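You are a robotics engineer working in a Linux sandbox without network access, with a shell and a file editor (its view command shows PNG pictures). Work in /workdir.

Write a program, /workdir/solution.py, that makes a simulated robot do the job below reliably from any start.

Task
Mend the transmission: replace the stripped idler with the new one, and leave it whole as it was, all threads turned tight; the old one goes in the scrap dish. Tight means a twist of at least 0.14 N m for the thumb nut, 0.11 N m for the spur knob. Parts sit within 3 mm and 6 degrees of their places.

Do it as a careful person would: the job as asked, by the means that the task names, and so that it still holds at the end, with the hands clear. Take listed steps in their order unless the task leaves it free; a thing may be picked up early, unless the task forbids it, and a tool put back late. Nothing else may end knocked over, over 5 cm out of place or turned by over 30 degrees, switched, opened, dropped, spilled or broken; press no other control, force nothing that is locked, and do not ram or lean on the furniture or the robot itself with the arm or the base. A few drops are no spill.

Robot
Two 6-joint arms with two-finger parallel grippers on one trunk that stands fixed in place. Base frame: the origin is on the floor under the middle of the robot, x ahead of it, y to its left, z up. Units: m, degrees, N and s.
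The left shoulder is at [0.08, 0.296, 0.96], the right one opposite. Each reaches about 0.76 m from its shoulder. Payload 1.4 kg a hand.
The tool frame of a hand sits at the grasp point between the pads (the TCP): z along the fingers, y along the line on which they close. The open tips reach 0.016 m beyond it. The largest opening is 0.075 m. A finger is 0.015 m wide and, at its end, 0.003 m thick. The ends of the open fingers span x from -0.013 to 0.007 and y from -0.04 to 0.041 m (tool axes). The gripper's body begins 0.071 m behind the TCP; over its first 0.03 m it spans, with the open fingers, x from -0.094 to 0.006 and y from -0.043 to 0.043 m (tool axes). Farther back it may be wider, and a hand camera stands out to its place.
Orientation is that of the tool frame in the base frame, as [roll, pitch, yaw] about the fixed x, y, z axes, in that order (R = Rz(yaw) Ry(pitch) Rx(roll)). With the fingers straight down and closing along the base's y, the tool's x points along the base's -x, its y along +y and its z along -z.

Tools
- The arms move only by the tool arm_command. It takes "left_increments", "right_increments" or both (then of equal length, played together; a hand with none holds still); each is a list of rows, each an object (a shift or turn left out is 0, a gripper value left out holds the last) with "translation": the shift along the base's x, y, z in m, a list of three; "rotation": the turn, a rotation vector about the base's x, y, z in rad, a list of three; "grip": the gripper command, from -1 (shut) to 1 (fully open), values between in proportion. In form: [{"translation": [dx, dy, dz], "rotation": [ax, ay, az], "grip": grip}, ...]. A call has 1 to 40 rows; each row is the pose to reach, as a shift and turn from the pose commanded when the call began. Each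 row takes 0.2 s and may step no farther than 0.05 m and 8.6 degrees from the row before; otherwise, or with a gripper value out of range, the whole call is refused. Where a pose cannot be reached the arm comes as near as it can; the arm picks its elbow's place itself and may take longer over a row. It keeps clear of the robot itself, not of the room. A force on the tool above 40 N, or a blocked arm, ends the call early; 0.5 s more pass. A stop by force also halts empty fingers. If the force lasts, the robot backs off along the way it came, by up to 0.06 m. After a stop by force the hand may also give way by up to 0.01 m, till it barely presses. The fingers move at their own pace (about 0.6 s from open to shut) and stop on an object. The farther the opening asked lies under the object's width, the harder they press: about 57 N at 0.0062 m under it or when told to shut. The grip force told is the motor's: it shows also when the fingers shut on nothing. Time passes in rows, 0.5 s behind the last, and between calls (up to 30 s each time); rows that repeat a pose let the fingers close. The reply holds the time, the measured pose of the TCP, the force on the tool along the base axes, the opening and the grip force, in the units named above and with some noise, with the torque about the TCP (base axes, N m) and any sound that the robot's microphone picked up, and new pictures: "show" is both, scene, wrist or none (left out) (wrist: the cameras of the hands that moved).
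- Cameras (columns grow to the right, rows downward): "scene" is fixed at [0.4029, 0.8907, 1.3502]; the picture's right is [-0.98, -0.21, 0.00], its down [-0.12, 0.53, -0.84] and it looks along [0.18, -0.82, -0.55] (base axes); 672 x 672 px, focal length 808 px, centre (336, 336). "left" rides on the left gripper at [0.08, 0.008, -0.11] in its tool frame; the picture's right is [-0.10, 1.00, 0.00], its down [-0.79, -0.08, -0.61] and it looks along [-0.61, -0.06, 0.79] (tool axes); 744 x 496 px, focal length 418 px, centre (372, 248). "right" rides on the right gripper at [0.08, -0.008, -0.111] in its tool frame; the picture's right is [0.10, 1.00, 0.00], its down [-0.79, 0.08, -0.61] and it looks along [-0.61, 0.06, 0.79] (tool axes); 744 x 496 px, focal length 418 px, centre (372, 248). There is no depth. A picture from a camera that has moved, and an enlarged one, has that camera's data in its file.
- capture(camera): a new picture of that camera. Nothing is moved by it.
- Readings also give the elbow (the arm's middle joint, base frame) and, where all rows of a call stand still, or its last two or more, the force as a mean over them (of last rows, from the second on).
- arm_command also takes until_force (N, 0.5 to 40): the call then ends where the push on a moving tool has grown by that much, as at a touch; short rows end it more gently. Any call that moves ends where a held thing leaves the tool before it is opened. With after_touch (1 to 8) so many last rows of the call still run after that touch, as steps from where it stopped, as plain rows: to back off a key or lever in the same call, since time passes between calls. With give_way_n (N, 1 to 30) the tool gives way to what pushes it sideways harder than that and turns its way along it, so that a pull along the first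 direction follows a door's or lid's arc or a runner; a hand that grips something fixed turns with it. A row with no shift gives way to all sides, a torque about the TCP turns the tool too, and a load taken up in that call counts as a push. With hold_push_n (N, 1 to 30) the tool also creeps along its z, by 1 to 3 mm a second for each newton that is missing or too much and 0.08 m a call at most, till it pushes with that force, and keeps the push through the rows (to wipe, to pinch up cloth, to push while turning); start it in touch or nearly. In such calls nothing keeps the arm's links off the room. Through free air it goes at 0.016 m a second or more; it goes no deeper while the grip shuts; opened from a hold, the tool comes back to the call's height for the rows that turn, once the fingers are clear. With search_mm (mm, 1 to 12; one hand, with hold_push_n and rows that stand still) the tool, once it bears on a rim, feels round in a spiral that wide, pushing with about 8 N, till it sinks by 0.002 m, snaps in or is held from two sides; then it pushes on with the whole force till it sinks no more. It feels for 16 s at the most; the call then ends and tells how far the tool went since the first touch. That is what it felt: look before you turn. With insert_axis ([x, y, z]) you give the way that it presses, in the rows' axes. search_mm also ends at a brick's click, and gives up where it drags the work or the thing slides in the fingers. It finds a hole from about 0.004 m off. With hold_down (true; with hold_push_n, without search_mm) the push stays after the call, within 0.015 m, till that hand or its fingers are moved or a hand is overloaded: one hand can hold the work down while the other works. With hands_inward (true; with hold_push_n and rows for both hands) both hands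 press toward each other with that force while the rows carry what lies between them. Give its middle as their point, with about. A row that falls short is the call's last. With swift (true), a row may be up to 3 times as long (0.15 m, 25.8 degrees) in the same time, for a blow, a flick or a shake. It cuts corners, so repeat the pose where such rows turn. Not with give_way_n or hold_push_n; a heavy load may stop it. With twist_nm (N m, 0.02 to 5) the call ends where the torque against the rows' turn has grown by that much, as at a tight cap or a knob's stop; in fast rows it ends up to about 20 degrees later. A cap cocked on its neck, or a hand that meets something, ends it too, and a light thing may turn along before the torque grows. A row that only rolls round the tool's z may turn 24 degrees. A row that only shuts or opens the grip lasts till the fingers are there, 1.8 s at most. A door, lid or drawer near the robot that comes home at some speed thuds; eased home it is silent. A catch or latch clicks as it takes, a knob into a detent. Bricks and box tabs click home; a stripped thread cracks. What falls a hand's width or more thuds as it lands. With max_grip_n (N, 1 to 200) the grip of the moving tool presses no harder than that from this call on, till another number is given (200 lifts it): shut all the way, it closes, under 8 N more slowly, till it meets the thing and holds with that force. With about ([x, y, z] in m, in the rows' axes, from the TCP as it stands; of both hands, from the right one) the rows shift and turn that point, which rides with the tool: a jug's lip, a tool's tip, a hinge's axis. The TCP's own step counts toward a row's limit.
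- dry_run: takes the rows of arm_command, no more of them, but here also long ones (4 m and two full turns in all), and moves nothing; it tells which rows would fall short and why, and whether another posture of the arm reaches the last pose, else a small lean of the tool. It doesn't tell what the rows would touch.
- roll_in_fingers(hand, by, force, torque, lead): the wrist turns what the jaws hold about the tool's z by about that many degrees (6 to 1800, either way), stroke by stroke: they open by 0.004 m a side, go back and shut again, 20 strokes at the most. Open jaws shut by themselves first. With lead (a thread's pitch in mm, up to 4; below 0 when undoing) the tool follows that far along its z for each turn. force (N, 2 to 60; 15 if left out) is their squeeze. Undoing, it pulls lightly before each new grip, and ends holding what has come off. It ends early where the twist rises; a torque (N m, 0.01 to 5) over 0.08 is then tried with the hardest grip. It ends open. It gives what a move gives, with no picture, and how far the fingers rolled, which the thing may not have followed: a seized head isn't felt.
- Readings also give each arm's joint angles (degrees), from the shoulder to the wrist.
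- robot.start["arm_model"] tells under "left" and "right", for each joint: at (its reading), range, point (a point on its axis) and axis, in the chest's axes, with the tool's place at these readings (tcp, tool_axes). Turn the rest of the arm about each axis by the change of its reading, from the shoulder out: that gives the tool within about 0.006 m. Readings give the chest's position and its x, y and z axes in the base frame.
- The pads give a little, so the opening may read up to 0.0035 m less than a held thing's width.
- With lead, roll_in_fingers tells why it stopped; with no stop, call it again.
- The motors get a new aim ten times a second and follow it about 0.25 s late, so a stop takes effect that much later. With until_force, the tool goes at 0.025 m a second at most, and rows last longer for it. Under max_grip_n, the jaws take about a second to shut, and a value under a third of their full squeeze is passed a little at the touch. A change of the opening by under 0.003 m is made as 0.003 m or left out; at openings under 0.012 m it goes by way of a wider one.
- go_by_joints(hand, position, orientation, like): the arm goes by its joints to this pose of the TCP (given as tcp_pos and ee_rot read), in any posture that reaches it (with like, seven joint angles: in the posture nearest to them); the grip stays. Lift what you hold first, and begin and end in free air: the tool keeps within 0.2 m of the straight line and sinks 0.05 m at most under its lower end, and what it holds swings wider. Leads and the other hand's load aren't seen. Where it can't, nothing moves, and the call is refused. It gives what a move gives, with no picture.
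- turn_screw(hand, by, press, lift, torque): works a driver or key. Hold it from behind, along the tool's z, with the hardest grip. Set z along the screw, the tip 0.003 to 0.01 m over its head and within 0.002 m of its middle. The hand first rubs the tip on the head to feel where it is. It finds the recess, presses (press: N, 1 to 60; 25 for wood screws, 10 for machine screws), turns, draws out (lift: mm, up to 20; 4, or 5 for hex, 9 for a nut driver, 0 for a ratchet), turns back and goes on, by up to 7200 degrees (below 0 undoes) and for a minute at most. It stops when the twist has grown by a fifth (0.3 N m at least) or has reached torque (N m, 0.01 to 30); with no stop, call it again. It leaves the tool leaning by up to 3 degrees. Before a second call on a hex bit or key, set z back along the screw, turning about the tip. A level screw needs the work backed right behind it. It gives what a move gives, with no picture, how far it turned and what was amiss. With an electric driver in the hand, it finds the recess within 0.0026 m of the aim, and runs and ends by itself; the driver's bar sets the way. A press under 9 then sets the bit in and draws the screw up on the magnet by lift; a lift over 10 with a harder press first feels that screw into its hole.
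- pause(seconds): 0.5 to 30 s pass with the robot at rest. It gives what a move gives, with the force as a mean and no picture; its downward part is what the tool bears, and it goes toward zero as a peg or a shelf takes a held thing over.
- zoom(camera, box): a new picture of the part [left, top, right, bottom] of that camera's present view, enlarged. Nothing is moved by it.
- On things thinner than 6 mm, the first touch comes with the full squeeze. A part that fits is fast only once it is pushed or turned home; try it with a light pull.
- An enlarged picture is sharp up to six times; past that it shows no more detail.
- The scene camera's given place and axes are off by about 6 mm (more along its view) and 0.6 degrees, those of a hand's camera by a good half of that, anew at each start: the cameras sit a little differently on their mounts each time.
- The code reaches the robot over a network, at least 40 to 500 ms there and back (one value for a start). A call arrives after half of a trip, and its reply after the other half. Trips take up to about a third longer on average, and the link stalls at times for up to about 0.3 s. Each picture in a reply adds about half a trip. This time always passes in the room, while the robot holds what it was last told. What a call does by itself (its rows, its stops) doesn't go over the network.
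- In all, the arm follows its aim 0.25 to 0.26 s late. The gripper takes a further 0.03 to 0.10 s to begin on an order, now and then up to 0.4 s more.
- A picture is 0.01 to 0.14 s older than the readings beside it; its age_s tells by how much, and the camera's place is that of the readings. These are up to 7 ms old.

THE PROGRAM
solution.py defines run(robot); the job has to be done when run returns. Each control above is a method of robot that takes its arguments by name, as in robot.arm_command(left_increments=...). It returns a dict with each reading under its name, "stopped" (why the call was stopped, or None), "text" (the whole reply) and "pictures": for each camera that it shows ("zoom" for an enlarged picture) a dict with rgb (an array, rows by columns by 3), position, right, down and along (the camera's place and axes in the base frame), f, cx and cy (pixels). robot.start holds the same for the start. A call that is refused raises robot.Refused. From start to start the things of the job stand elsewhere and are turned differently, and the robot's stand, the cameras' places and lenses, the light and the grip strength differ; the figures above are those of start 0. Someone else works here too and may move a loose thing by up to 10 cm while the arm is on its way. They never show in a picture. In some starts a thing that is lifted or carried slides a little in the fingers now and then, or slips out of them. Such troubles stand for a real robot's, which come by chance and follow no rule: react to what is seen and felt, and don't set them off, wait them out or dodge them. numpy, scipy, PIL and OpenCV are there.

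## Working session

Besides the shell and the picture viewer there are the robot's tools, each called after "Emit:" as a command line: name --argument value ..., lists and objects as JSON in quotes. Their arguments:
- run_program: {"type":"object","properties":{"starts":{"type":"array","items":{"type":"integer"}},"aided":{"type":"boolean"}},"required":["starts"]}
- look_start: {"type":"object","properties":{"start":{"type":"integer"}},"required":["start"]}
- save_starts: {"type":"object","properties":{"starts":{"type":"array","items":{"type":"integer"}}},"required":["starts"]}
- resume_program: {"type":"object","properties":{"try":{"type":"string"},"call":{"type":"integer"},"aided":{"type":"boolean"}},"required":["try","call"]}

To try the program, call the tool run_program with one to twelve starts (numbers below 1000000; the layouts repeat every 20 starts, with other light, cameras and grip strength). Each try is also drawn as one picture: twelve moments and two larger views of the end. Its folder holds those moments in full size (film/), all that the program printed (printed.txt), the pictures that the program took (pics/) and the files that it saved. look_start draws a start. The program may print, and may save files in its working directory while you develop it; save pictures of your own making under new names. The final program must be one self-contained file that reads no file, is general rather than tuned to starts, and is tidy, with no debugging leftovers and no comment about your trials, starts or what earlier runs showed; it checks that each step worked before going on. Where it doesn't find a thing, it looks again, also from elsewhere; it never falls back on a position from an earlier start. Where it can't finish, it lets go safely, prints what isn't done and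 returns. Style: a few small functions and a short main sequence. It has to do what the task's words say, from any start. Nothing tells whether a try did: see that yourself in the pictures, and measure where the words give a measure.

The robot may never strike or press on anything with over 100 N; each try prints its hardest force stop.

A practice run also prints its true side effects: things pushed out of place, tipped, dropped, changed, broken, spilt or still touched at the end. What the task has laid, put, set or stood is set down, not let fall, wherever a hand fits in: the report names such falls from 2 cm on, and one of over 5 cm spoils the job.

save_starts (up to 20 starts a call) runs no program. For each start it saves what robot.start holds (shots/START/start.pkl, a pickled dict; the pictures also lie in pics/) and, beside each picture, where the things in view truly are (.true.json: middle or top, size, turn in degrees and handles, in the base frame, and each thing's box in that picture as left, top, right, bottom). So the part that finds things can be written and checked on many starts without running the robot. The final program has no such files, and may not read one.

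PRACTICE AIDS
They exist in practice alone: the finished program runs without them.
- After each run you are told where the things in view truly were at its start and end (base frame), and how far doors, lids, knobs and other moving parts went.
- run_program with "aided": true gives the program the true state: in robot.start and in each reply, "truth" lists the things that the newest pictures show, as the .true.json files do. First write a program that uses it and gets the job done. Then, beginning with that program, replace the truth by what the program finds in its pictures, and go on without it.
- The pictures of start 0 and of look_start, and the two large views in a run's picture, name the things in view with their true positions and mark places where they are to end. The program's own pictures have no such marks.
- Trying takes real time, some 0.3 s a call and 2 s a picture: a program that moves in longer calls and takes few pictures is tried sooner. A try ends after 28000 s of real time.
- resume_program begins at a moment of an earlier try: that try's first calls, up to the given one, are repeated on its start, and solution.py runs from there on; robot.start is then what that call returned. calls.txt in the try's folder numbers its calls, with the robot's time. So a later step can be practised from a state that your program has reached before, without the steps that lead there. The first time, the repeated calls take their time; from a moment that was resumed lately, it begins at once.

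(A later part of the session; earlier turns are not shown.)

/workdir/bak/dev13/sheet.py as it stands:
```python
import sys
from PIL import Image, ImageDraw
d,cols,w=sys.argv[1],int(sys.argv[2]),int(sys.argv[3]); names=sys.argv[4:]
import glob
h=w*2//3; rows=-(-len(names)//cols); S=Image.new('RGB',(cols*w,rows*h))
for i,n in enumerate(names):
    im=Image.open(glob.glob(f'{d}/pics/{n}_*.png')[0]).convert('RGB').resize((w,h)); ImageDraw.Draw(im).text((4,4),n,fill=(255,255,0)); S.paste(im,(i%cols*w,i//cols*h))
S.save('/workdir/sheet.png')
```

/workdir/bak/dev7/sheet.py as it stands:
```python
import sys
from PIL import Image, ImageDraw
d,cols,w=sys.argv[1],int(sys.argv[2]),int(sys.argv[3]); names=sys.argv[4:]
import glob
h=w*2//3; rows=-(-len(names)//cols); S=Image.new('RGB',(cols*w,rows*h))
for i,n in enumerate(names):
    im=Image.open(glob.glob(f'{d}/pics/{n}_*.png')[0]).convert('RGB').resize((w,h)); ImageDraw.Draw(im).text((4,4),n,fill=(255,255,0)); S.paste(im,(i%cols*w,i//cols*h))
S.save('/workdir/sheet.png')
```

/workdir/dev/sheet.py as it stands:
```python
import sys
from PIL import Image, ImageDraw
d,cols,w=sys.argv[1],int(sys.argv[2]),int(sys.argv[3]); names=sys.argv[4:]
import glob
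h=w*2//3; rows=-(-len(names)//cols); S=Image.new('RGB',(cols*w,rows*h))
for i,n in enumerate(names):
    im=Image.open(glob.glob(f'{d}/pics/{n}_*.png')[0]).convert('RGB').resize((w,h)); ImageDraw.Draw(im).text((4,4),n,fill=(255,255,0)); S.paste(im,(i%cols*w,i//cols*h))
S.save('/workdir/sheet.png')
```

```bash
cd /workdir && python3 dev/sheet.py runs/086_start187 4 400 336 337 349 350 353 356 357 367 && for s in 70 71 72 73 74 76 77; do echo "== $s"; grep -A1 "torque grew" runs/085_start$s/log.txt | grep -v '^--' | cut -c1-260; done | head -50
```

```text
== 70
[641] STOPPED stopped in row 4 (left hand): the torque grew by the amount asked; the commanded pose is now the measured one
[641] stroke 1 21.7 46.0 | l t1269 pads [ 2.  70.6 58.5] lag [0. 0. 0.] 0.0 F [ 1.4  1.9 -2.6] Tz -0.07 w 18.7 sq 47.5
[644] STOPPED stopped in row 3 (left hand): the torque grew by the amount asked; the commanded pose is now the measured one
[644] stroke 2 38.7 46.0 | l t1274 pads [ 1.5 71.9 57.8] lag [0. 0. 0.] -0.0 F [-6.9  3.7 -5.1] Tz -0.15 w 18.3 sq 46.6
[791] STOPPED stopped in row 14 (left hand): the torque grew by the amount asked; the commanded pose is now the measured one
[791] stroke 1 -83.2 46.0 | l t1584 pads [  0.5 -71.8  54. ] lag [0. 0. 0.] -0.0 F [ 2.3 -2.2  0.3] Tz 0.00 w 18.3 sq 44.6
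[796] STOPPED stopped in row 3 (left hand): the torque grew by the amount asked; the commanded pose is now the measured one
[796] stroke 2 8.2 46.0 | l t1592 pads [  2.7 -69.   56.2] lag [0. 0. 0.] -0.0 F [-2.9  2.3 -2. ] Tz -0.06 w 18.3 sq 45.9
[936] STOPPED stopped in row 3 (left hand): the torque grew by the amount asked; the commanded pose is now the measured one
[936] stroke 1 34.6 63.1 | l t1883 pads [ 1.5 31.5 68.7] lag [0. 0. 0.] 0.0 F [-2.8  2.1 -0.4] Tz -0.15 w 22.6 sq 46.5
[941] STOPPED stopped in row 3 (left hand): the torque grew by the amount asked; the commanded pose is now the measured one
[941] stroke 2 41.3 63.1 | l t1890 pads [ 1.  31.  68.8] lag [0. 0. 0.] 0.0 F [-2.7  1.8 -0.5] Tz -0.09 w 22.6 sq 45.7
== 71
[612] STOPPED stopped in row 3 (left hand): the torque grew by the amount asked; the commanded pose is now the measured one
[612] stroke 1 29.1 46.0 | l t1177 pads [ 0.1 71.6 57.6] lag [0. 0. 0.] 0.0 F [-0.2 -0.6 -0.5] Tz -0.06 w 18.5 sq 55.0
[615] STOPPED stopped in row 2 (left hand): the torque grew by the amount asked; the commanded pose is now the measured one
[615] stroke 2 42.8 46.0 | l t1181 pads [ 0.8 72.2 58.9] lag [0. 0. 0.] -0.0 F [-8.9  1.6 -1.3] Tz -0.09 w 18.7 sq 55.2
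[752] STOPPED stopped in row 13 (left hand): the torque grew by the amount asked; the commanded pose is now the measured one
[752] stroke 1 -56.8 46.2 | l t1474 pads [  1.8 -70.5  58.1] lag [0. 0. 0.] 0.0 F [ 3.8 -2.   1.7] Tz -0.14 w 18.5 sq 54.9
[756] STOPPED stopped in row 3 (left hand): the torque grew by the amount asked; the commanded pose is now the measured one
[756] stroke 2 22.7 46.2 | l t1480 pads [  2.2 -68.   57.4] lag [0. 0. 0.] -0.0 F [-2.9  1.7 -1.2] Tz -0.12 w 18.2 sq 54.6
[911] STOPPED stopped in row 16 (left hand): the torque grew by the amount asked; the commanded pose is now the measured one
[911] stroke 1 -71.1 63.4 | l t1785 pads [ 0.9 30.9 72.3] lag [0. 0. 0.] -0.0 F [ 3.   0.1 -0.3] Tz -0.09 w 22.1 sq 54.6
[914] STOPPED stopped in row 3 (left hand): the torque grew by the amount asked; the commanded pose is now the measured one
[914] stroke 2 38.2 63.4 | l t1792 pads [ 1.8 32.8 71.2] lag [0. 0. 0.] -0.0 F [-6.   1.7  0.2] Tz -0.07 w 22.6 sq 55.0
== 72
[723] STOPPED stopped in row 5 (left hand): the torque grew by the amount asked; the commanded pose is now the measured one
[723] stroke 1 16.8 46.3 | l t1536 pads [ 0.9 71.  57.2] lag [0. 0. 0.] 0.0 F [ 0.7 -0.3 -1.4] Tz 0.00 w 18.4 sq 50.1
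[727] STOPPED stopped in row 3 (left hand): the torque grew by the amount asked; the commanded pose is now the measured one
[727] stroke 2 40.9 46.3 | l t1542 pads [ 0.5 71.5 57.7] lag [0. 0. 0.] 0.0 F [-1.5 -0.5  0.5] Tz -0.05 w 18.4 sq 48.6
[825] STOPPED stopped in row 4 (left hand): the torque grew by the amount asked; the commanded pose is now the measured one
[825] stroke 1 21.9 46.4 | l t1804 pads [  2.1 -68.8  57.4] lag [0. 0. 0.] 0.0 F [-0.7  0.7 -0.9] Tz -0.09 w 18.4 sq 46.8
[828] STOPPED stopped in row 3 (left hand): the torque grew by the amount asked; the commanded pose is now the measured one
[828] stroke 2 38.4 46.3 | l t1809 pads [  0.5 -68.9  57.7] lag [0. 0. 0.] -0.0 F [-3.6  3.  -1.5] Tz -0.08 w 18.5 sq 46.2
[968] STOPPED stopped in row 3 (left hand): the torque grew by the amount asked; the commanded pose is now the measured one
[968] stroke 1 37.1 63.4 | l t2115 pads [ 0.7 31.2 71.5] lag [0. 0. 0.] -0.0 F [-1.5  1.1  0.4] Tz -0.08 w 22.4 sq 49.2
[972] STOPPED stopped in row 3 (left hand): the torque grew by the amount asked; the commanded pose is now the measured one
[972] stroke 2 40.6 63.4 | l t2120 pads [ 0.7 32.  71.7] lag [0. 0. 0.] -0.0 F [-3.1  2.   0.7] Tz -0.14 w 22.4 sq 48.8
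== 73
[842] STOPPED stopped in row 6 (left hand): the torque grew by the amount asked; the commanded pose is now the measured one
[842] stroke 1 9.7 46.0 | l t1498 pads [ 1.4 70.5 59.6] lag [0. 0. 0.] -0.0 F [ 0.7 -0.4 -0.6] Tz -0.06 w 18.7 sq 51.0
[845] STOPPED stopped in row 2 (left hand): the torque grew by the amount asked; the commanded pose is now the measured one
[845] stroke 2 41.2 46.0 | l t1503 pads [ 0.6 70.3 57.8] lag [0. 0. 0.] -0.0 F [-4.3  1.3  1. ] Tz -0.10 w 18.5 sq 51.0
[1005] STOPPED stopped in row 11 (left hand): the torque grew by the amount asked; the commanded pose is now the measured one
[1005] stroke 1 -55.5 46.0 | l t1819 pads [  0.8 -70.2  56.6] lag [0. 0. 0.] 0.0 F [ 3.2 -2.3  0.9] Tz -0.05 w 18.7 sq 50.4
[1010] STOPPED stopped in row 3 (left hand): the torque grew by the amount asked; the commanded pose is now the measured one
[1010] stroke 2 6.9 46.0 | l t1826 pads [  2.  -68.9  56.3] lag [0. 0. 0.] 0.0 F [-3.5  2.4 -0.4] Tz -0.04 w 18.5 sq 50.6
[1167] STOPPED stopped in row 3 (left hand): the torque grew by the amount asked; the commanded pose is now the measured one
[1167] stroke 1 41.4 63.4 | l t2129 pads [ 0.6 30.8 69.7] lag [0. 0. 0.] 0.0 F [-3.1  2.4 -0.5] Tz -0.13 w 22.8 sq 50.6
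```

View /workdir/sheet.png

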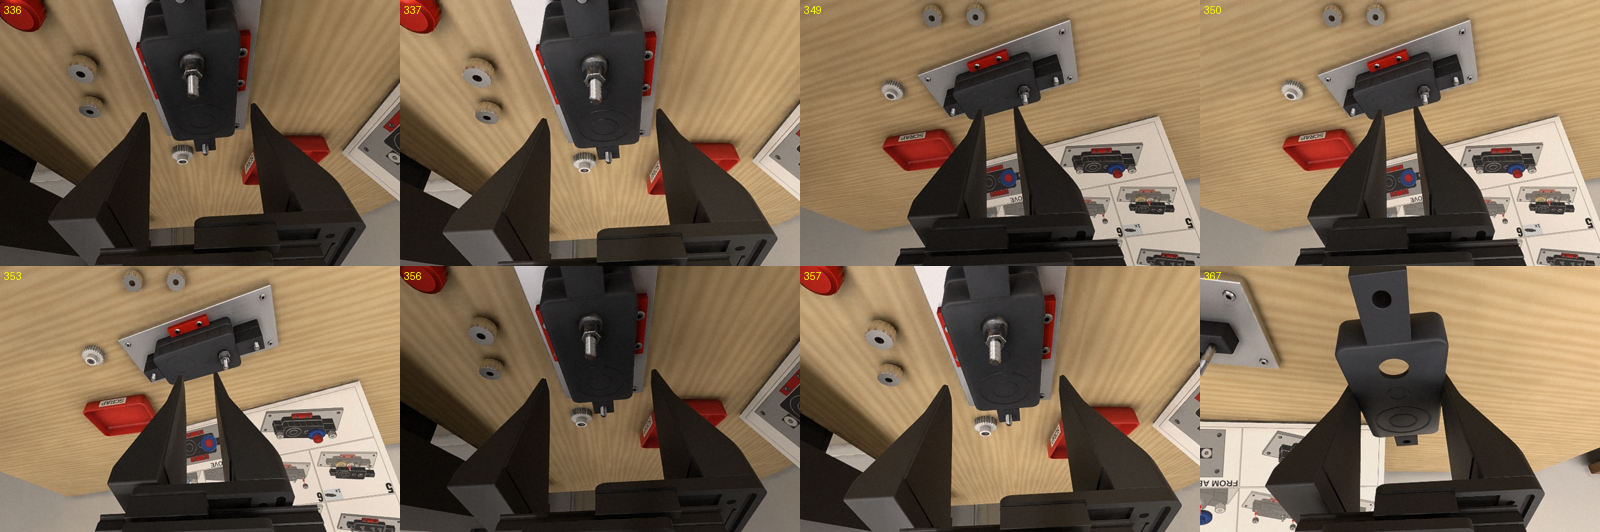

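```bash
cd /workdir && ls -la dev/ && grep -l "twist" dev/x*.py dev/u*.py; for f in $(grep -l "twist" dev/x*.py dev/u*.py); do echo "=== $f"; cat $f | head -50; done; grep -n "def stroke" -A12 dev/job.py; grep -n "def tighten" -A20 dev/job.py
```

```text
total 488
drwxr-xr-x  2 agent agent  4096 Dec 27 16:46 .
drwxr-xr-x 10 agent agent  4096 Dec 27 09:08 ..
-rw-r--r--  1 agent agent 11620 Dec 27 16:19 arm.py
-rw-r--r--  1 agent agent  1976 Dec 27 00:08 armerr.py
-rw-r--r--  1 agent agent  1685 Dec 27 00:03 ba.py
-rw-r--r--  1 agent agent  2364 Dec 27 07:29 dbg.py
-rw-r--r--  1 agent agent  1507 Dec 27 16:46 drop.py
-rw-r--r--  1 agent agent  1526 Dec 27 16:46 drop2.py
-rw-r--r--  1 agent agent   841 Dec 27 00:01 e1.py
-rw-r--r--  1 agent agent   637 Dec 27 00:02 e2.py
-rw-r--r--  1 agent agent   424 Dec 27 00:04 e3.py
-rw-r--r--  1 agent agent   744 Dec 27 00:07 e4.py
-rw-r--r--  1 agent agent  1229 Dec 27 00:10 e5.py
-rw-r--r--  1 agent agent  2846 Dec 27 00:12 e6.py
-rw-r--r--  1 agent agent   495 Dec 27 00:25 e7.py
-rw-r--r--  1 agent agent   316 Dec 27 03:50 ed.py
-rw-r--r--  1 agent agent  2442 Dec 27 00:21 f1.py
-rw-r--r--  1 agent agent  1210 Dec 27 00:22 f2.py
-rw-r--r--  1 agent agent  1166 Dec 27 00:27 f3.py
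-rw-r--r--  1 agent agent  1154 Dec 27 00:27 f4.py
-rw-r--r--  1 agent agent   795 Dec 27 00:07 fing.py
-rw-r--r--  1 agent agent  3627 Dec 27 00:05 fitmodel.py
-rw-r--r--  1 agent agent   654 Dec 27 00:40 g1.py
-rw-r--r--  1 agent agent   759 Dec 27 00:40 g2.py
-rw-r--r--  1 agent agent   670 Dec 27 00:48 g3.py
-rw-r--r--  1 agent agent  1084 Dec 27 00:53 g4.py
-rw-r--r--  1 agent agent   992 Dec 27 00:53 g5.py
-rw-r--r--  1 agent agent  1668 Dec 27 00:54 g6.py
-rw-r--r--  1 agent agent   880 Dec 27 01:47 g7.py
-rw-r--r--  1 agent agent   844 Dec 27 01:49 g8.py
-rw-r--r--  1 agent agent   530 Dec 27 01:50 g9.py
-rw-r--r--  1 agent agent   529 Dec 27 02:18 h1.py
-rw-r--r--  1 agent agent   802 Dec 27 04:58 h10.py
-rw-r--r--  1 agent agent  2167 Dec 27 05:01 h11.py
-rw-r--r--  1 agent agent  1560 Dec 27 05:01 h12.py
-rw-r--r--  1 agent agent   903 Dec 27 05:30 h13.py
-rw-r--r--  1 agent agent  2122 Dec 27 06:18 h14.py
-rw-r--r--  1 agent agent  1356 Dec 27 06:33 h15.py
-rw-r--r--  1 agent agent  2391 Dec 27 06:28 h16.py
-rw-r--r--  1 agent agent   660 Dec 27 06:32 h17.py
-rw-r--r--  1 agent agent   502 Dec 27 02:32 h2.py
-rw-r--r--  1 agent agent  1113 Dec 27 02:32 h3.py
-rw-r--r--  1 agent agent  1033 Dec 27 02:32 h4.py
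-rw-r--r--  1 agent agent   911 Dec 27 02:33 h5.py
-rw-r--r--  1 agent agent   645 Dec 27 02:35 h6.py
-rw-r--r--  1 agent agent   855 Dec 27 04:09 h7.py
-rw-r--r--  1 agent agent   751 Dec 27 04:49 h8.py
-rw-r--r--  1 agent agent   845 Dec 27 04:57 h9.py
-rw-r--r--  1 agent agent 41433 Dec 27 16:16 job.py
-rw-r--r--  1 agent agent   704 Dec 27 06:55 k1.py
-rw-r--r--  1 agent agent  1265 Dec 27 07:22 k2.py
-rw-r--r--  1 agent agent  1329 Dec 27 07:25 k3.py
-rw-r--r--  1 agent agent  1145 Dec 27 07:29 k4.py
-rw-r--r--  1 agent agent   729 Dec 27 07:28 k5.py
-rw-r--r--  1 agent agent   975 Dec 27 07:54 k6.py
-rw-r--r--  1 agent agent   840 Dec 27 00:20 lagan.py
-rw-r--r--  1 agent agent  1909 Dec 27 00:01 lib0.py
-rw-r--r--  1 agent agent  2755 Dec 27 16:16 main.py
-rw-r--r--  1 agent agent  1371 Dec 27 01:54 main0.py
-rw-r--r--  1 agent agent   838 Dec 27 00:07 model.py
-rw-r--r--  1 agent agent  1045 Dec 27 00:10 parts0.py
-rw-r--r--  1 agent agent  2623 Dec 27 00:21 pfit.py
-rw-r--r--  1 agent agent   309 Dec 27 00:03 pio.py
-rw-r--r--  1 agent agent   430 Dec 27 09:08 sheet.py
-rw-r--r--  1 agent agent  4959 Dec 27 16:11 things.py
-rw-r--r--  1 agent agent  4847 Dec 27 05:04 trace.py
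-rw-r--r--  1 agent agent   692 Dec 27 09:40 u1.py
-rw-r--r--  1 agent agent  1646 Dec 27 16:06 u10.py
-rw-r--r--  1 agent agent   738 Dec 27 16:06 u11.py
-rw-r--r--  1 agent agent  1152 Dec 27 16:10 u12.py
-rw-r--r--  1 agent agent  1112 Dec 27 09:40 u2.py
-rw-r--r--  1 agent agent  1241 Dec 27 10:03 u3.py
-rw-r--r--  1 agent agent   966 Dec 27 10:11 u4.py
-rw-r--r--  1 agent agent  1252 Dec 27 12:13 u5.py
-rw-r--r--  1 agent agent   638 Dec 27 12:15 u6.py
-rw-r--r--  1 agent agent   741 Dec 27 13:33 u7.py
-rw-r--r--  1 agent agent   937 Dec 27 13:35 u8.py
-rw-r--r--  1 agent agent  1112 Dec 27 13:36 u9.py
-rw-r--r--  1 agent agent   704 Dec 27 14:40 v1.py
-rw-r--r--  1 agent agent 15187 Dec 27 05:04 vis.py
-rw-r--r--  1 agent agent  1508 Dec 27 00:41 x1.py
-rw-r--r--  1 agent agent   119 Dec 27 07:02 x11.py
-rw-r--r--  1 agent agent  3400 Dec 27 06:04 x12.py
-rw-r--r--  1 agent agent  1304 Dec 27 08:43 x13.py
-rw-r--r--  1 agent agent   126 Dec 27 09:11 x14.py
-rw-r--r--  1 agent agent  2357 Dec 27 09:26 x15.py
-rw-r--r--  1 agent agent  2482 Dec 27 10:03 x16.py
-rw-r--r--  1 agent agent  2329 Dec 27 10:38 x17.py
-rw-r--r--  1 agent agent   320 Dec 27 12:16 x18.py
-rw-r--r--  1 agent agent   482 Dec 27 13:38 x19.py
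-rw-r--r--  1 agent agent   243 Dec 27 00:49 x2.py
-rw-r--r--  1 agent agent   255 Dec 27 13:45 x20.py
-rw-r--r--  1 agent agent    58 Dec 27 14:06 x21.py
-rw-r--r--  1 agent agent   322 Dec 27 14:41 x22.py
-rw-r--r--  1 agent agent    53 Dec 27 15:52 x23.py
-rw-r--r--  1 agent agent   315 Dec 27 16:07 x24.py
-rw-r--r--  1 agent agent   605 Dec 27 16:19 x25.py
-rw-r--r--  1 agent agent  1506 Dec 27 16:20 x26.py
-rw-r--r--  1 agent agent  2425 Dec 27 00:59 x3.py
-rw-r--r--  1 agent agent   241 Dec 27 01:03 x4.py
-rw-r--r--  1 agent agent   833 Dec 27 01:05 x5.py
-rw-r--r--  1 agent agent   763 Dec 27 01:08 x6.py
-rw-r--r--  1 agent agent  1330 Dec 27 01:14 x7.py
-rw-r--r--  1 agent agent   459 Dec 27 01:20 x8.py
-rw-r--r--  1 agent agent   752 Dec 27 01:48 x9.py
dev/x13.py
dev/x6.py
dev/x7.py
=== dev/x13.py


def probe(bench, part):
    def true_yaw():
        arm.look(apply(part.place, part.grasp), 0.03); s = SPY[0]
        key = 'thumb nut' if 'nut' in part.name else part.name
        ts = sorted([t for t in s.last if t['name'] == key], key=lambda t: norm(t['centre'] - s.truth['origin'] - part.seat[:3, 3]))
        return ts[0]['yaw'] if ts else None
    def loosen():
        swing_back(arm, part, last); stroke(arm, part, last, first, press=2); swing_back(arm, part, first)
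    arm, first, last = take_hold(bench, part, -1)
    print('PROBE', part.name, 'delivered', true_yaw())
    loosen(); print('PROBE loosened', true_yaw())
    release(arm); tighten(bench, part); print('PROBE NORMAL', true_yaw())
    arm, first, last = take_hold(bench, part, -1)
    loosen(); print('PROBE loosened', true_yaw())
    for t in (0.05, 0.08, 0.11, 0.14, 0.17, 0.2, 0.25):
        for _ in range(3):
            s = stroke(arm, part, first, last, press=3, twist_nm=t, speed=0.15)
            print('PROBE', t, 'stop' if s else 'through', 'tool %.0f' % (spin_of(arm.tool) - first), 'Tz', arm.twist, 'true', true_yaw())
            swing_back(arm, part, first)
            if s: break
    release(arm)


def plan(bench, _plan=plan):
    return _plan(bench)[:2] + [('probe', probe, bench.parts[i]) for i in (2, 3, 0)]
=== dev/x6.py


def run(robot):
    bench = Bench(robot)
    knob, spur, near, far, cover, old, new = bench.parts
    arm, part = bench.left, near
    yaws = seat_yaws(arm, arm.lean, part)
    first, last = yaws[-1], yaws[0]
    point = np.array([0, 0.07, 0.046]) + part.grasp
    for force in (16, 20, 20, 25, 30, 30, 40, 50, 50, 200):
        arm.go(part.opening)
        arm.go(SHUT, max_grip_n=force)
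        T = []
        for a in range(first, last, -15):
            arm.go(*arc(point, a, a - 15, arm.lean), arm.aim * 0 + hand_at(point, a - 15, arm.lean))
            T.append(arm.twist)
        say('force', force, np.array(T) * 100, arm=arm)
        arm.look(point, 0.03)
        truths('nut')
        arm.part = None
        swing_back(arm, part, point, last, first)
=== dev/x7.py


def run(robot):
    bench = Bench(robot)
    knob, spur, near, far, cover, old, new = bench.parts
    arm, part = bench.left, near
    yaws = seat_yaws(arm, arm.lean, part)
    first, last = yaws[-1], yaws[0]
    z = 0.052
    stops = 0
    for k in range(24):
        point = np.array([0, 0.07, z]) + part.grasp
        if k == 0: point = apply(arm.tool, GRASP)
        try:
            arm.go(*arc(point, first, last, arm.lean), press=3, twist_nm=0.18)
        except Mishap as m:
            stops += 1
        say('stroke', k, spin_of(arm.tool), arm=arm)
        if k > 12:
            arm.look(point, 0.03)
            truths('nut')
        z = max(0.046, z - PITCH * 135 / 360)
        arm.part = None
        arm.go(part.opening)
        swing_back(arm, part, np.array([0, 0.07, z]) + part.grasp, spin_of(arm.tool), first)
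        if stops >= 4: break
        arm.go(SHUT, max_grip_n=45)
        arm.part = part
    # how firmly does it hold against undoing?
    point = np.array([0, 0.07, z]) + part.grasp
    checkpoint(bench, 'tight')
    for force in (10, 15, 20, 25, 30, 40, 50):
        swing_back(arm, part, point, spin_of(arm.tool), -60)
        arm.go(SHUT, max_grip_n=force)
        arm.go(*arc(point, -60, -30, arm.lean))
        say('undo', force, arm=arm)
        arm.look(point, 0.03)
        truths('nut')
710:def stroke(arm, part, first, last, **options):
711-    """Turns the gripped part along its thread, and tells whether twist_nm ended that."""
712-    stopped = arm.go(*arc(apply(part.place, part.grasp), first, last, arm.lean), **options)
713-    height = above_seat(part) + PITCH * (spin_of(arm.tool) - first) / 360
714-    part.place = shifted(part.seat, Z * np.clip(height, 0, THREAD))
715-    return stopped
716-
717-
718-def swing_back(arm, part, yaw):
719-    """Opens the fingers, turns them back about the part and grips it again."""
720-    point, arm.part = apply(part.place, part.grasp), None
721-    arm.go(arm.aim, arm.aim, part.opening, *arc(point, spin_of(arm.aim), yaw, arm.lean))
722-    arm.settle(hand_at(point, yaw, arm.lean), 1.5 * MM, tries=3)
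864:def tighten(bench, part):
865-    """Turns a part down its thread until it has borne its twist in two strokes running."""
866-    arm, first, last = take_hold(bench, part, -1)
867-    stops = 0
868-    for _ in range(int(2 * THREAD / PITCH * 360 / (first - last))):
869-        stops = stops + 1 if stroke(arm, part, first, last, press=3, twist_nm=part.twist) else 0
870-        say('stroke', stops, spin_of(arm.tool), part.place[2, 3] * 1e3, arm=arm)  # dev
871-        if stops == 2:
872-            break
873-        swing_back(arm, part, first)
874-    release(arm)
875-    if stops < 2 or not look_at_post(bench, arm, part) or above_seat(part) > PLAY:
876-        raise Mishap(f'the {part.name} does not get tight on its seat')
877-
878-
879-def refit(bench, part):
880-    if not is_on(part):
881-        put_on(bench, part)
882-    if part.twist:
883-        tighten(bench, part)
```

```bash
cd /workdir && grep -l PROBE runs/*/log.txt; for f in $(grep -l PROBE runs/*/log.txt | head -4); do echo "== $f"; grep PROBE $f | cut -c1-90 | head -48; done; grep -n "twist" $(grep -l PROBE runs/*/log.txt | head -1 | sed 's/log.txt/solution.py/') | head -8 | cut -c1-150
```

```text
runs/044_start71/log.txt
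runs/045_start60/log.txt
runs/045_start61/log.txt
runs/045_start63/log.txt
runs/045_start67/log.txt
== runs/044_start71/log.txt
PROBE spur knob before -148.0 Tz 0.01
PROBE 1 Tz 0.11 F [3.8, -1.3, 2.3] tool 44.8 true -148.0
PROBE 2 Tz 0.16 F [0.4, -0.5, 0.5] tool 44.7 true -148.0
PROBE 3 Tz 0.21 F [1.6, -0.2, 1.9] tool 44.1 true -149.0
PROBE 4 Tz 0.22 F [-0.7, 0.1, -0.3] tool 43.9 true -149.0
PROBE 5 Tz 0.22 F [-2.2, 1.3, 0.5] tool 43.0 true -150.0
PROBE 6 Tz 0.17 F [1.4, -0.3, 0.4] tool 42.5 true -150.0
PROBE 7 Tz 0.28 F [-1.9, 1.1, -0.3] tool 42.1 true -151.0
PROBE 8 Tz 0.47 F [-0.9, 0.4, 1.6] tool 41.9 true -151.0
PROBE 9 Tz 0.44 F [2.1, -0.7, 1.3] tool 41.5 true -151.0
PROBE 10 Tz 0.48 F [-0.2, -0.6, 0.7] tool 41.0 true -151.0
PROBE 11 Tz 0.53 F [0.3, -0.1, 1.6] tool 40.6 true -151.0
PROBE back 1 Tz 0.44 tool 40.7 true -151.0
PROBE back 2 Tz 0.32 tool 40.7 true -151.0
PROBE back 3 Tz 0.23 tool 40.7 true -151.0
PROBE back 4 Tz 0.17 tool 40.9 true -151.0
PROBE back 5 Tz 0.05 tool 41.1 true -150.0
PROBE back 6 Tz 0.03 tool 41.4 true -150.0
PROBE back 7 Tz -0.01 tool 41.6 true -150.0
PROBE back 8 Tz -0.19 tool 42.3 true -150.0
PROBE back 9 Tz -0.19 tool 42.5 true -150.0
PROBE back 10 Tz -0.13 tool 43.4 true -150.0
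PROBE back 11 Tz -0.13 tool 44.1 true -149.0
PROBE back 12 Tz -0.15 tool 44.8 true -149.0
PROBE back 13 Tz -0.18 tool 45.4 true -148.0
PROBE back 14 Tz -0.11 tool 46.0 true -148.0
PROBE back 15 Tz -0.16 tool 46.7 true -147.0
PROBE back 16 Tz -0.17 tool 47.4 true -147.0
PROBE back 17 Tz -0.09 tool 48.3 true -146.0
PROBE back 18 Tz -0.15 tool 49.2 true -146.0
PROBE back 19 Tz -0.19 tool 49.8 true -145.0
PROBE back 20 Tz -0.25 tool 50.5 true -145.0
PROBE back 21 Tz -0.2 tool 51.3 true -144.0
PROBE back 22 Tz -0.17 tool 51.8 true -144.0
PROBE back 23 Tz -0.18 tool 52.4 true -143.0
PROBE back 24 Tz -0.15 tool 53.2 true -143.0
PROBE back 25 Tz -0.12 tool 53.7 true -142.0
PROBE free 1 Tz -0.02
PROBE free 2 Tz 0.03
PROBE free 3 Tz -0.02
PROBE free 4 Tz 0.0
PROBE free 5 Tz 0.05
PROBE left thumb nut before -39.0 Tz -0.02
PROBE 1 Tz 0.03 F [-1.9, 0.7, 0.0] tool 44.9 true -38.0
PROBE 2 Tz 0.07 F [-2.1, -0.7, -0.4] tool 44.4 true -39.0
PROBE 3 Tz 0.1 F [2.5, -1.8, 1.0] tool 43.8 true -39.0
PROBE 4 Tz 0.13 F [-5.5, 0.5, -0.2] tool 43.1 true -39.0
PROBE 5 Tz 0.08 F [-1.9, -0.4, 0.8] tool 42.5 true -39.0
== runs/045_start60/log.txt
PROBE left thumb nut delivered -90.0
PROBE loosened 29.0
PROBE NORMAL -117.0
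PROBE loosened -1.0
PROBE 0.05 stop tool -15 Tz 0.0 true -16.0
PROBE 0.08 stop tool -84 Tz 0.02 true -99.0
PROBE 0.11 stop tool -1 Tz -0.01 true -100.0
PROBE 0.14 stop tool -9 Tz -0.03 true -104.0
PROBE 0.17 stop tool -5 Tz -0.04 true -108.0
PROBE 0.2 stop tool -2 Tz -0.03 true -110.0
PROBE 0.25 stop tool -3 Tz -0.1 true -113.0
PROBE right thumb nut delivered -90.0
PROBE loosened 29.0
PROBE NORMAL -110.0
PROBE loosened 2.0
PROBE 0.05 stop tool -93 Tz 0.01 true -93.0
PROBE 0.08 stop tool -2 Tz -0.05 true -94.0
PROBE 0.11 stop tool -1 Tz -0.01 true -95.0
PROBE 0.14 stop tool -8 Tz -0.03 true -101.0
PROBE 0.17 stop tool -11 Tz -0.02 true -104.0
PROBE 0.2 stop tool -11 Tz -0.06 true -107.0
PROBE 0.25 stop tool -23 Tz -0.03 true -113.0
PROBE spur knob delivered -90.0
PROBE loosened 29.0
PROBE NORMAL -86.0
PROBE loosened 32.0
PROBE 0.05 stop tool -25 Tz -0.04 true 6.0
PROBE 0.08 stop tool -80 Tz -0.11 true -78.0
PROBE 0.11 stop tool -4 Tz -0.06 true -82.0
PROBE 0.14 stop tool -1 Tz 0.01 true -83.0
PROBE 0.17 stop tool -7 Tz 0.04 true -90.0
PROBE 0.2 stop tool -0 Tz 0.03 true -90.0
PROBE 0.25 stop tool -0 Tz 0.01 true -90.0
== runs/045_start61/log.txt
PROBE left thumb nut delivered -90.0
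PROBE loosened 45.0
PROBE NORMAL -113.0
PROBE loosened 24.0
PROBE 0.05 stop tool -5 Tz -0.03 true 18.0
PROBE 0.08 stop tool -118 Tz -0.06 true -98.0
PROBE 0.11 stop tool -1 Tz -0.04 true -99.0
PROBE 0.14 stop tool -4 Tz -0.03 true -102.0
PROBE 0.17 stop tool -3 Tz -0.01 true -105.0
PROBE 0.2 stop tool -2 Tz -0.07 true -106.0
PROBE 0.25 stop tool -4 Tz -0.03 true -110.0
PROBE right thumb nut delivered -90.0
PROBE loosened 45.0
PROBE NORMAL -118.0
PROBE loosened 17.0
PROBE 0.05 stop tool -109 Tz -0.03 true -91.0
PROBE 0.08 stop tool -5 Tz 0.03 true -95.0
PROBE 0.11 stop tool -1 Tz -0.06 true -96.0
PROBE 0.14 stop tool -13 Tz 0.0 true -104.0
PROBE 0.17 stop tool -0 Tz -0.03 true -105.0
PROBE 0.2 stop tool -2 Tz -0.03 true -106.0
PROBE 0.25 stop tool -5 Tz -0.05 true -110.0
PROBE spur knob delivered -90.0
PROBE loosened 44.0
PROBE NORMAL -87.0
PROBE loosened 48.0
PROBE 0.05 stop tool -1 Tz -0.03 true 46.0
PROBE 0.08 stop tool -128 Tz -0.09 true -79.0
PROBE 0.11 stop tool -0 Tz -0.11 true -80.0
PROBE 0.14 stop tool -1 Tz -0.01 true -81.0
PROBE 0.17 stop tool -4 Tz -0.1 true -85.0
PROBE 0.2 stop tool -5 Tz -0.06 true -90.0
PROBE 0.25 stop tool -0 Tz -0.05 true -90.0
== runs/045_start63/log.txt
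PROBE left thumb nut delivered -90.0
PROBE loosened 44.0
PROBE NORMAL -120.0
PROBE loosened 0.0
PROBE 0.05 stop tool -10 Tz -0.09 true -10.0
PROBE 0.08 stop tool -96 Tz 0.01 true -100.0
PROBE 0.11 stop tool -1 Tz -0.01 true -101.0
PROBE 0.14 stop tool -4 Tz -0.05 true -104.0
PROBE 0.17 stop tool -2 Tz -0.05 true -106.0
PROBE 0.2 stop tool -2 Tz 0.03 true -108.0
PROBE 0.25 stop tool -6 Tz -0.05 true -113.0
PROBE right thumb nut delivered -90.0
PROBE loosened 45.0
PROBE NORMAL -119.0
PROBE loosened 15.0
PROBE 0.05 stop tool -13 Tz -0.02 true 2.0
PROBE 0.08 stop tool -104 Tz 0.0 true -102.0
PROBE 0.11 stop tool -0 Tz -0.05 true -103.0
PROBE 0.14 stop tool -1 Tz 0.02 true -104.0
PROBE 0.17 stop tool -0 Tz -0.1 true -104.0
PROBE 0.2 stop tool -6 Tz -0.06 true -109.0
PROBE 0.25 stop tool -2 Tz 0.01 true -111.0
PROBE spur knob delivered -90.0
PROBE loosened 45.0
PROBE NORMAL -86.0
PROBE loosened 49.0
PROBE 0.05 stop tool -123 Tz -0.06 true -70.0
PROBE 0.08 stop tool -4 Tz -0.1 true -74.0
PROBE 0.11 stop tool -3 Tz -0.03 true -78.0
PROBE 0.14 stop tool -1 Tz -0.07 true -79.0
PROBE 0.17 stop tool -5 Tz -0.06 true -84.0
PROBE 0.2 stop tool -6 Tz 0.0 true -90.0
PROBE 0.25 stop tool -1 Tz -0.05 true -90.0
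351:    yaws: the hand's yaws that have room at its seat; twist: what it is tightened with (N m), if it has a thread.
353:    likeness, teeth, period, twist, rock, yaws, tilts = 0.5, 0, 0, 0, 7, range(-90, 46, 15), (90,)
364:    colour, twist, post, grasp, width, opening = RED, 0.17, 73 * MM, 8 * MM * Z, 22.6 * MM, 37 * MM
377:    colour, twist, post, grasp, width, opening = WHITE, 0.2, 56 * MM, 10.5 * MM * Z, 18.7 * MM, 33 * MM
470:        self.width, self.push, self.twist = read['grip_width'], read['wrist_force'][2], read['ft_torque'][2]
526:        """Runs through steps, each a pose for the tool or an opening of the jaws. True if twist_nm ended them."""
1193:    """Turns the gripped part along its thread, and tells whether twist_nm ended that."""
1230:    if part.twist:
```

Emit:
run_program --starts '[196,197,198,199,200,201,202,203,204,205,206,207]'

```text
start 196: the program ran to its end; ended at 1653 s after 795 calls; force stops 0; side effects: none; picture: runs/087_start196/film.png
truly, at the start (base frame, m): idler middle [0.637, 0.087, 0.749], turned -51.0 degrees; transmission cover middle [0.51, 0.202, 0.775], turned -90.0 degrees; spur gear middle [0.51, 0.232, 0.796], turned -90.0 degrees; thumb nut middle [0.51, 0.272, 0.793], turned -90.0 degrees; thumb nut middle [0.51, 0.132, 0.793], turned -90.0 degrees; spur knob middle [0.51, 0.232, 0.81], turned -90.0 degrees; gear scrap top [0.422, -0.015, 0.744], turned -148.0 degrees; scrap dish middle [0.422, -0.015, 0.752], turned -148.0 degrees
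truly, at the end (base frame, m): transmission cover middle [0.51, 0.202, 0.775], turned -90.0 degrees; spur gear middle [0.51, 0.232, 0.796], turned -88.0 degrees; thumb nut middle [0.51, 0.272, 0.793], turned -44.0 degrees; thumb nut middle [0.51, 0.132, 0.793], turned -163.0 degrees; spur knob middle [0.51, 0.232, 0.81], turned -12.0 degrees

start 197: the program ran to its end; ended at 1634 s after 795 calls; force stops 0; side effects: none; picture: runs/087_start197/film.png
truly, at the start (base frame, m): idler middle [0.475, -0.024, 0.749], turned 135.0 degrees; transmission cover middle [0.41, 0.152, 0.775], turned -90.0 degrees; spur gear middle [0.41, 0.182, 0.796], turned -90.0 degrees; thumb nut middle [0.41, 0.222, 0.793], turned -90.0 degrees; thumb nut middle [0.41, 0.082, 0.793], turned -90.0 degrees; spur knob middle [0.41, 0.182, 0.81], turned -90.0 degrees; gear scrap top [0.329, -0.097, 0.744], turned -86.0 degrees; scrap dish middle [0.329, -0.097, 0.752], turned -86.0 degrees
truly, at the end (base frame, m): transmission cover middle [0.41, 0.153, 0.775], turned -90.0 degrees; spur gear middle [0.411, 0.182, 0.796], turned -88.0 degrees; thumb nut middle [0.41, 0.222, 0.793], turned -39.0 degrees; thumb nut middle [0.41, 0.082, 0.793], turned -32.0 degrees; spur knob middle [0.41, 0.182, 0.81], turned -19.0 degrees; stripped idler middle [0.332, -0.104, 0.753], turned -49.0 degrees; gear scrap top [0.33, -0.097, 0.744], turned -86.0 degrees; scrap dish middle [0.33, -0.097, 0.752], turned -86.0 degrees

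start 198: the program ran to its end; ended at 1684 s after 786 calls; force stops 0; side effects: none; picture: runs/087_start198/film.png
truly, at the start (base frame, m): idler middle [0.467, -0.032, 0.749], turned -162.0 degrees; transmission cover middle [0.46, 0.202, 0.775], turned -90.0 degrees; spur gear middle [0.46, 0.232, 0.796], turned -90.0 degrees; thumb nut middle [0.46, 0.272, 0.793], turned -90.0 degrees; thumb nut middle [0.46, 0.132, 0.793], turned -90.0 degrees; spur knob middle [0.46, 0.232, 0.81], turned -90.0 degrees; gear scrap top [0.306, 0.076, 0.744], turned 54.0 degrees; scrap dish middle [0.306, 0.076, 0.752], turned 54.0 degrees
truly, at the end (base frame, m): transmission cover middle [0.459, 0.202, 0.775], turned -90.0 degrees; spur gear middle [0.459, 0.232, 0.796], turned -88.0 degrees; thumb nut middle [0.46, 0.272, 0.793], turned -170.0 degrees; thumb nut middle [0.46, 0.132, 0.793], turned 178.0 degrees; spur knob middle [0.46, 0.232, 0.81], turned -143.0 degrees; stripped idler middle [0.307, 0.073, 0.753], turned -33.0 degrees; gear scrap top [0.307, 0.075, 0.744], turned 54.0 degrees; scrap dish middle [0.307, 0.075, 0.752], turned 54.0 degrees

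start 199: the program ran to its end; ended at 1548 s after 777 calls; force stops 0; side effects: none; picture: runs/087_start199/film.png
truly, at the start (base frame, m): idler middle [0.495, 0.158, 0.749], turned -149.0 degrees; transmission cover middle [0.36, 0.152, 0.775], turned -90.0 degrees; spur gear middle [0.36, 0.182, 0.796], turned -90.0 degrees; thumb nut middle [0.36, 0.222, 0.793], turned -90.0 degrees; thumb nut middle [0.36, 0.082, 0.793], turned -90.0 degrees; spur knob middle [0.36, 0.182, 0.81], turned -90.0 degrees; gear scrap top [0.337, -0.056, 0.744], turned 111.0 degrees; scrap dish middle [0.337, -0.056, 0.752], turned 111.0 degrees; leaflet middle [0.642, 0.23, 0.873], turned -94.0 degrees
truly, at the end (base frame, m): transmission cover middle [0.36, 0.153, 0.775], turned -90.0 degrees; spur gear middle [0.361, 0.182, 0.796], turned -88.0 degrees; thumb nut middle [0.36, 0.222, 0.793], turned -174.0 degrees; thumb nut middle [0.36, 0.082, 0.793], turned 179.0 degrees; spur knob middle [0.36, 0.182, 0.81], turned -148.0 degrees; stripped idler middle [0.342, -0.061, 0.753], turned -33.0 degrees; gear scrap top [0.338, -0.056, 0.744], turned 111.0 degrees; leaflet middle [0.642, 0.23, 0.873], turned -94.0 degrees

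start 200: the program ran to its end; ended at 2261 s after 1203 calls; force stops 0; side effects: none; picture: runs/087_start200/film.png
truly, at the start (base frame, m): idler middle [0.559, 0.036, 0.749], turned 127.0 degrees; transmission cover middle [0.56, 0.202, 0.775], turned -90.0 degrees; spur gear middle [0.56, 0.232, 0.796], turned -90.0 degrees; thumb nut middle [0.56, 0.272, 0.793], turned -90.0 degrees; thumb nut middle [0.56, 0.132, 0.793], turned -90.0 degrees; spur knob middle [0.56, 0.232, 0.81], turned -90.0 degrees; gear scrap top [0.528, -0.086, 0.744], turned -138.0 degrees; scrap dish middle [0.528, -0.086, 0.752], turned -138.0 degrees
truly, at the end (base frame, m): transmission cover middle [0.56, 0.201, 0.775], turned -90.0 degrees; spur gear middle [0.56, 0.232, 0.796], turned -88.0 degrees; thumb nut middle [0.56, 0.272, 0.793], turned -59.0 degrees; thumb nut middle [0.56, 0.132, 0.793], turned -62.0 degrees; spur knob middle [0.56, 0.232, 0.81], turned -144.0 degrees; stripped idler middle [0.533, -0.085, 0.753], turned -49.0 degrees; gear scrap top [0.529, -0.086, 0.744], turned -138.0 degrees
Trouble: the cover does not go home
Trouble: the cover does not go home
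Trouble: the cover does not go home
Trouble: the cover does not go home

start 201: the program ran to its end; ended at 1576 s after 780 calls; force stops 0; side effects: none; picture: runs/087_start201/film.png
truly, at the start (base frame, m): idler middle [0.286, 0.04, 0.749], turned -134.0 degrees; transmission cover middle [0.41, 0.102, 0.775], turned -90.0 degrees; spur gear middle [0.41, 0.132, 0.796], turned -90.0 degrees; thumb nut middle [0.41, 0.172, 0.793], turned -90.0 degrees; thumb nut middle [0.41, 0.032, 0.793], turned -90.0 degrees; spur knob middle [0.41, 0.132, 0.81], turned -90.0 degrees; gear scrap top [0.442, -0.207, 0.744], turned -76.0 degrees; scrap dish middle [0.442, -0.207, 0.752], turned -76.0 degrees
truly, at the end (base frame, m): transmission cover middle [0.409, 0.102, 0.775], turned -90.0 degrees; spur gear middle [0.409, 0.132, 0.796], turned -88.0 degrees; thumb nut middle [0.41, 0.172, 0.793], turned -48.0 degrees; thumb nut middle [0.41, 0.032, 0.793], turned -37.0 degrees; spur knob middle [0.41, 0.132, 0.81], turned -16.0 degrees; stripped idler middle [0.446, -0.208, 0.753], turned -45.0 degrees; gear scrap top [0.442, -0.207, 0.744], turned -76.0 degrees; scrap dish middle [0.442, -0.207, 0.752], turned -76.0 degrees

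start 202: the program ran to its end; ended at 1757 s after 846 calls; force stops 0; side effects: none; picture: runs/087_start202/film.png
truly, at the start (base frame, m): idler middle [0.333, -0.038, 0.749], turned -23.0 degrees; transmission cover middle [0.51, 0.102, 0.775], turned -90.0 degrees; spur gear middle [0.51, 0.132, 0.796], turned -90.0 degrees; thumb nut middle [0.51, 0.172, 0.793], turned -90.0 degrees; thumb nut middle [0.51, 0.032, 0.793], turned -90.0 degrees; spur knob middle [0.51, 0.132, 0.81], turned -90.0 degrees; gear scrap top [0.524, -0.21, 0.744], turned -91.0 degrees; scrap dish middle [0.524, -0.21, 0.752], turned -91.0 degrees
truly, at the end (base frame, m): transmission cover middle [0.511, 0.102, 0.775], turned -90.0 degrees; spur gear middle [0.51, 0.132, 0.796], turned -88.0 degrees; thumb nut middle [0.51, 0.172, 0.793], turned -36.0 degrees; thumb nut middle [0.51, 0.032, 0.793], turned -154.0 degrees; spur knob middle [0.51, 0.132, 0.81], turned -143.0 degrees; stripped idler middle [0.53, -0.211, 0.753], turned -63.0 degrees; gear scrap top [0.525, -0.21, 0.744], turned -91.0 degrees; scrap dish middle [0.525, -0.21, 0.752], turned -91.0 degrees

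start 203: the program ran to its end; ended at 1830 s after 868 calls; force stops 0; side effects: none; picture: runs/087_start203/film.png
truly, at the start (base frame, m): idler middle [0.337, 0.302, 0.749], turned -113.0 degrees; transmission cover middle [0.51, 0.202, 0.775], turned -90.0 degrees; spur gear middle [0.51, 0.232, 0.796], turned -90.0 degrees; thumb nut middle [0.51, 0.272, 0.793], turned -90.0 degrees; thumb nut middle [0.51, 0.132, 0.793], turned -90.0 degrees; spur knob middle [0.51, 0.232, 0.81], turned -90.0 degrees; gear scrap top [0.498, -0.032, 0.744], turned 52.0 degrees; scrap dish middle [0.498, -0.032, 0.752], turned 52.0 degrees
truly, at the end (base frame, m): transmission cover middle [0.511, 0.203, 0.775], turned -90.0 degrees; spur gear middle [0.51, 0.232, 0.796], turned -88.0 degrees; thumb nut middle [0.51, 0.272, 0.793], turned -42.0 degrees; thumb nut middle [0.51, 0.132, 0.793], turned -44.0 degrees; spur knob middle [0.51, 0.232, 0.81], turned -10.0 degrees; stripped idler middle [0.503, -0.035, 0.753], turned -32.0 degrees; gear scrap top [0.498, -0.032, 0.744], turned 52.0 degrees

start 204: the program ran to its end; ended at 1585 s after 804 calls; force stops 0; side effects: none; picture: runs/087_start204/film.png
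truly, at the start (base frame, m): idler middle [0.442, -0.056, 0.749], turned 21.0 degrees; transmission cover middle [0.41, 0.102, 0.775], turned -90.0 degrees; spur gear middle [0.41, 0.132, 0.796], turned -90.0 degrees; thumb nut middle [0.41, 0.172, 0.793], turned -90.0 degrees; thumb nut middle [0.41, 0.032, 0.793], turned -90.0 degrees; spur knob middle [0.41, 0.132, 0.81], turned -90.0 degrees; gear scrap top [0.579, -0.105, 0.744], turned -120.0 degrees; scrap dish middle [0.579, -0.105, 0.752], turned -120.0 degrees; leaflet middle [0.68, 0.212, 0.873], turned -84.0 degrees
truly, at the end (base frame, m): transmission cover middle [0.41, 0.103, 0.775], turned -90.0 degrees; spur gear middle [0.41, 0.132, 0.796], turned -89.0 degrees; thumb nut middle [0.41, 0.172, 0.793], turned -41.0 degrees; thumb nut middle [0.41, 0.032, 0.793], turned -37.0 degrees; spur knob middle [0.41, 0.132, 0.81], turned -156.0 degrees; stripped idler middle [0.59, -0.104, 0.753], turned -121.0 degrees; gear scrap top [0.579, -0.105, 0.744], turned -120.0 degrees

start 205: the program ran to its end; ended at 1753 s after 858 calls; force stops 0; side effects: none; picture: runs/087_start205/film.png
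truly, at the start (base frame, m): idler middle [0.53, 0.12, 0.749], turned -153.0 degrees; transmission cover middle [0.46, 0.252, 0.775], turned -90.0 degrees; spur gear middle [0.46, 0.282, 0.796], turned -90.0 degrees; thumb nut middle [0.46, 0.322, 0.793], turned -90.0 degrees; thumb nut middle [0.46, 0.182, 0.793], turned -90.0 degrees; spur knob middle [0.46, 0.282, 0.81], turned -90.0 degrees; gear scrap top [0.54, -0.082, 0.744], turned -63.0 degrees; scrap dish middle [0.54, -0.082, 0.752], turned -63.0 degrees
truly, at the end (base frame, m): transmission cover middle [0.46, 0.252, 0.775], turned -90.0 degrees; spur gear middle [0.461, 0.282, 0.796], turned -88.0 degrees; thumb nut middle [0.46, 0.322, 0.793], turned -38.0 degrees; thumb nut middle [0.46, 0.182, 0.793], turned -37.0 degrees; spur knob middle [0.46, 0.282, 0.81], turned -32.0 degrees; stripped idler middle [0.544, -0.083, 0.753], turned -51.0 degrees; gear scrap top [0.54, -0.082, 0.744], turned -63.0 degrees
Trouble: the left arm stopped in row 13 (left hand): the held thing left the tool; the commanded pose is now the measured one
Trouble: the left arm stopped in row 16 (left hand): the held thing left the tool; the commanded pose is now the measured one

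start 206: the program ran to its end; ended at 1674 s after 812 calls; force stops 0; side effects: none; picture: runs/087_start206/film.png
truly, at the start (base frame, m): idler middle [0.305, -0.042, 0.749], turned -52.0 degrees; transmission cover middle [0.41, 0.102, 0.775], turned -90.0 degrees; spur gear middle [0.41, 0.132, 0.796], turned -90.0 degrees; thumb nut middle [0.41, 0.172, 0.793], turned -90.0 degrees; thumb nut middle [0.41, 0.032, 0.793], turned -90.0 degrees; spur knob middle [0.41, 0.132, 0.81], turned -90.0 degrees; scrap dish middle [0.469, -0.237, 0.752], turned -57.0 degrees
truly, at the end (base frame, m): transmission cover middle [0.411, 0.101, 0.775], turned -90.0 degrees; spur gear middle [0.41, 0.132, 0.796], turned -89.0 degrees; thumb nut middle [0.41, 0.172, 0.793], turned -47.0 degrees; thumb nut middle [0.41, 0.032, 0.793], turned -35.0 degrees; spur knob middle [0.41, 0.132, 0.81], turned -142.0 degrees; stripped idler middle [0.471, -0.242, 0.753], turned -62.0 degrees; gear scrap top [0.47, -0.237, 0.744], turned -57.0 degrees; scrap dish middle [0.47, -0.237, 0.752], turned -57.0 degrees; leaflet middle [0.615, 0.226, 0.873], turned -88.0 degrees
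Trouble: the left arm stopped in row 18 (left hand): the held thing left the tool; the commanded pose is now the measured one

start 207: the program ran to its end; ended at 1362 s after 716 calls; force stops 0; side effects: none; picture: runs/087_start207/film.png
truly, at the start (base frame, m): idler middle [0.324, -0.003, 0.749], turned 34.0 degrees; transmission cover middle [0.36, 0.152, 0.775], turned -90.0 degrees; spur gear middle [0.36, 0.182, 0.796], turned -90.0 degrees; thumb nut middle [0.36, 0.222, 0.793], turned -90.0 degrees; thumb nut middle [0.36, 0.082, 0.793], turned -90.0 degrees; spur knob middle [0.36, 0.182, 0.81], turned -90.0 degrees; gear scrap top [0.462, -0.045, 0.744], turned -99.0 degrees; scrap dish middle [0.462, -0.045, 0.752], turned -99.0 degrees; leaflet middle [0.639, 0.171, 0.873], turned -87.0 degrees
truly, at the end (base frame, m): top gear middle [0.36, 0.182, 0.78], turned -91.0 degrees; transmission cover middle [0.36, 0.151, 0.775], turned -90.0 degrees; spur gear middle [0.178, 0.157, 0.747], turned -92.0 degrees; thumb nut middle [0.36, 0.222, 0.793], turned -37.0 degrees; thumb nut middle [0.36, 0.082, 0.793], turned 174.0 degrees; spur knob middle [0.256, 0.204, 0.747], turned 168.0 degrees; stripped idler middle [0.467, -0.048, 0.753], turned -34.0 degrees; gear scrap top [0.462, -0.045, 0.744], turned -99.0 degrees
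Trouble: the spur gear is out of reach
Trouble: the spur gear is out of reach
Trouble: the spur gear is out of reach
Trouble: the spur gear is out of reach
Trouble: the spur gear is out of reach
Trouble: the spur gear is out of reach
Trouble: the spur gear is out of reach
Not done: fit the spur gear, fit the spur knob
```

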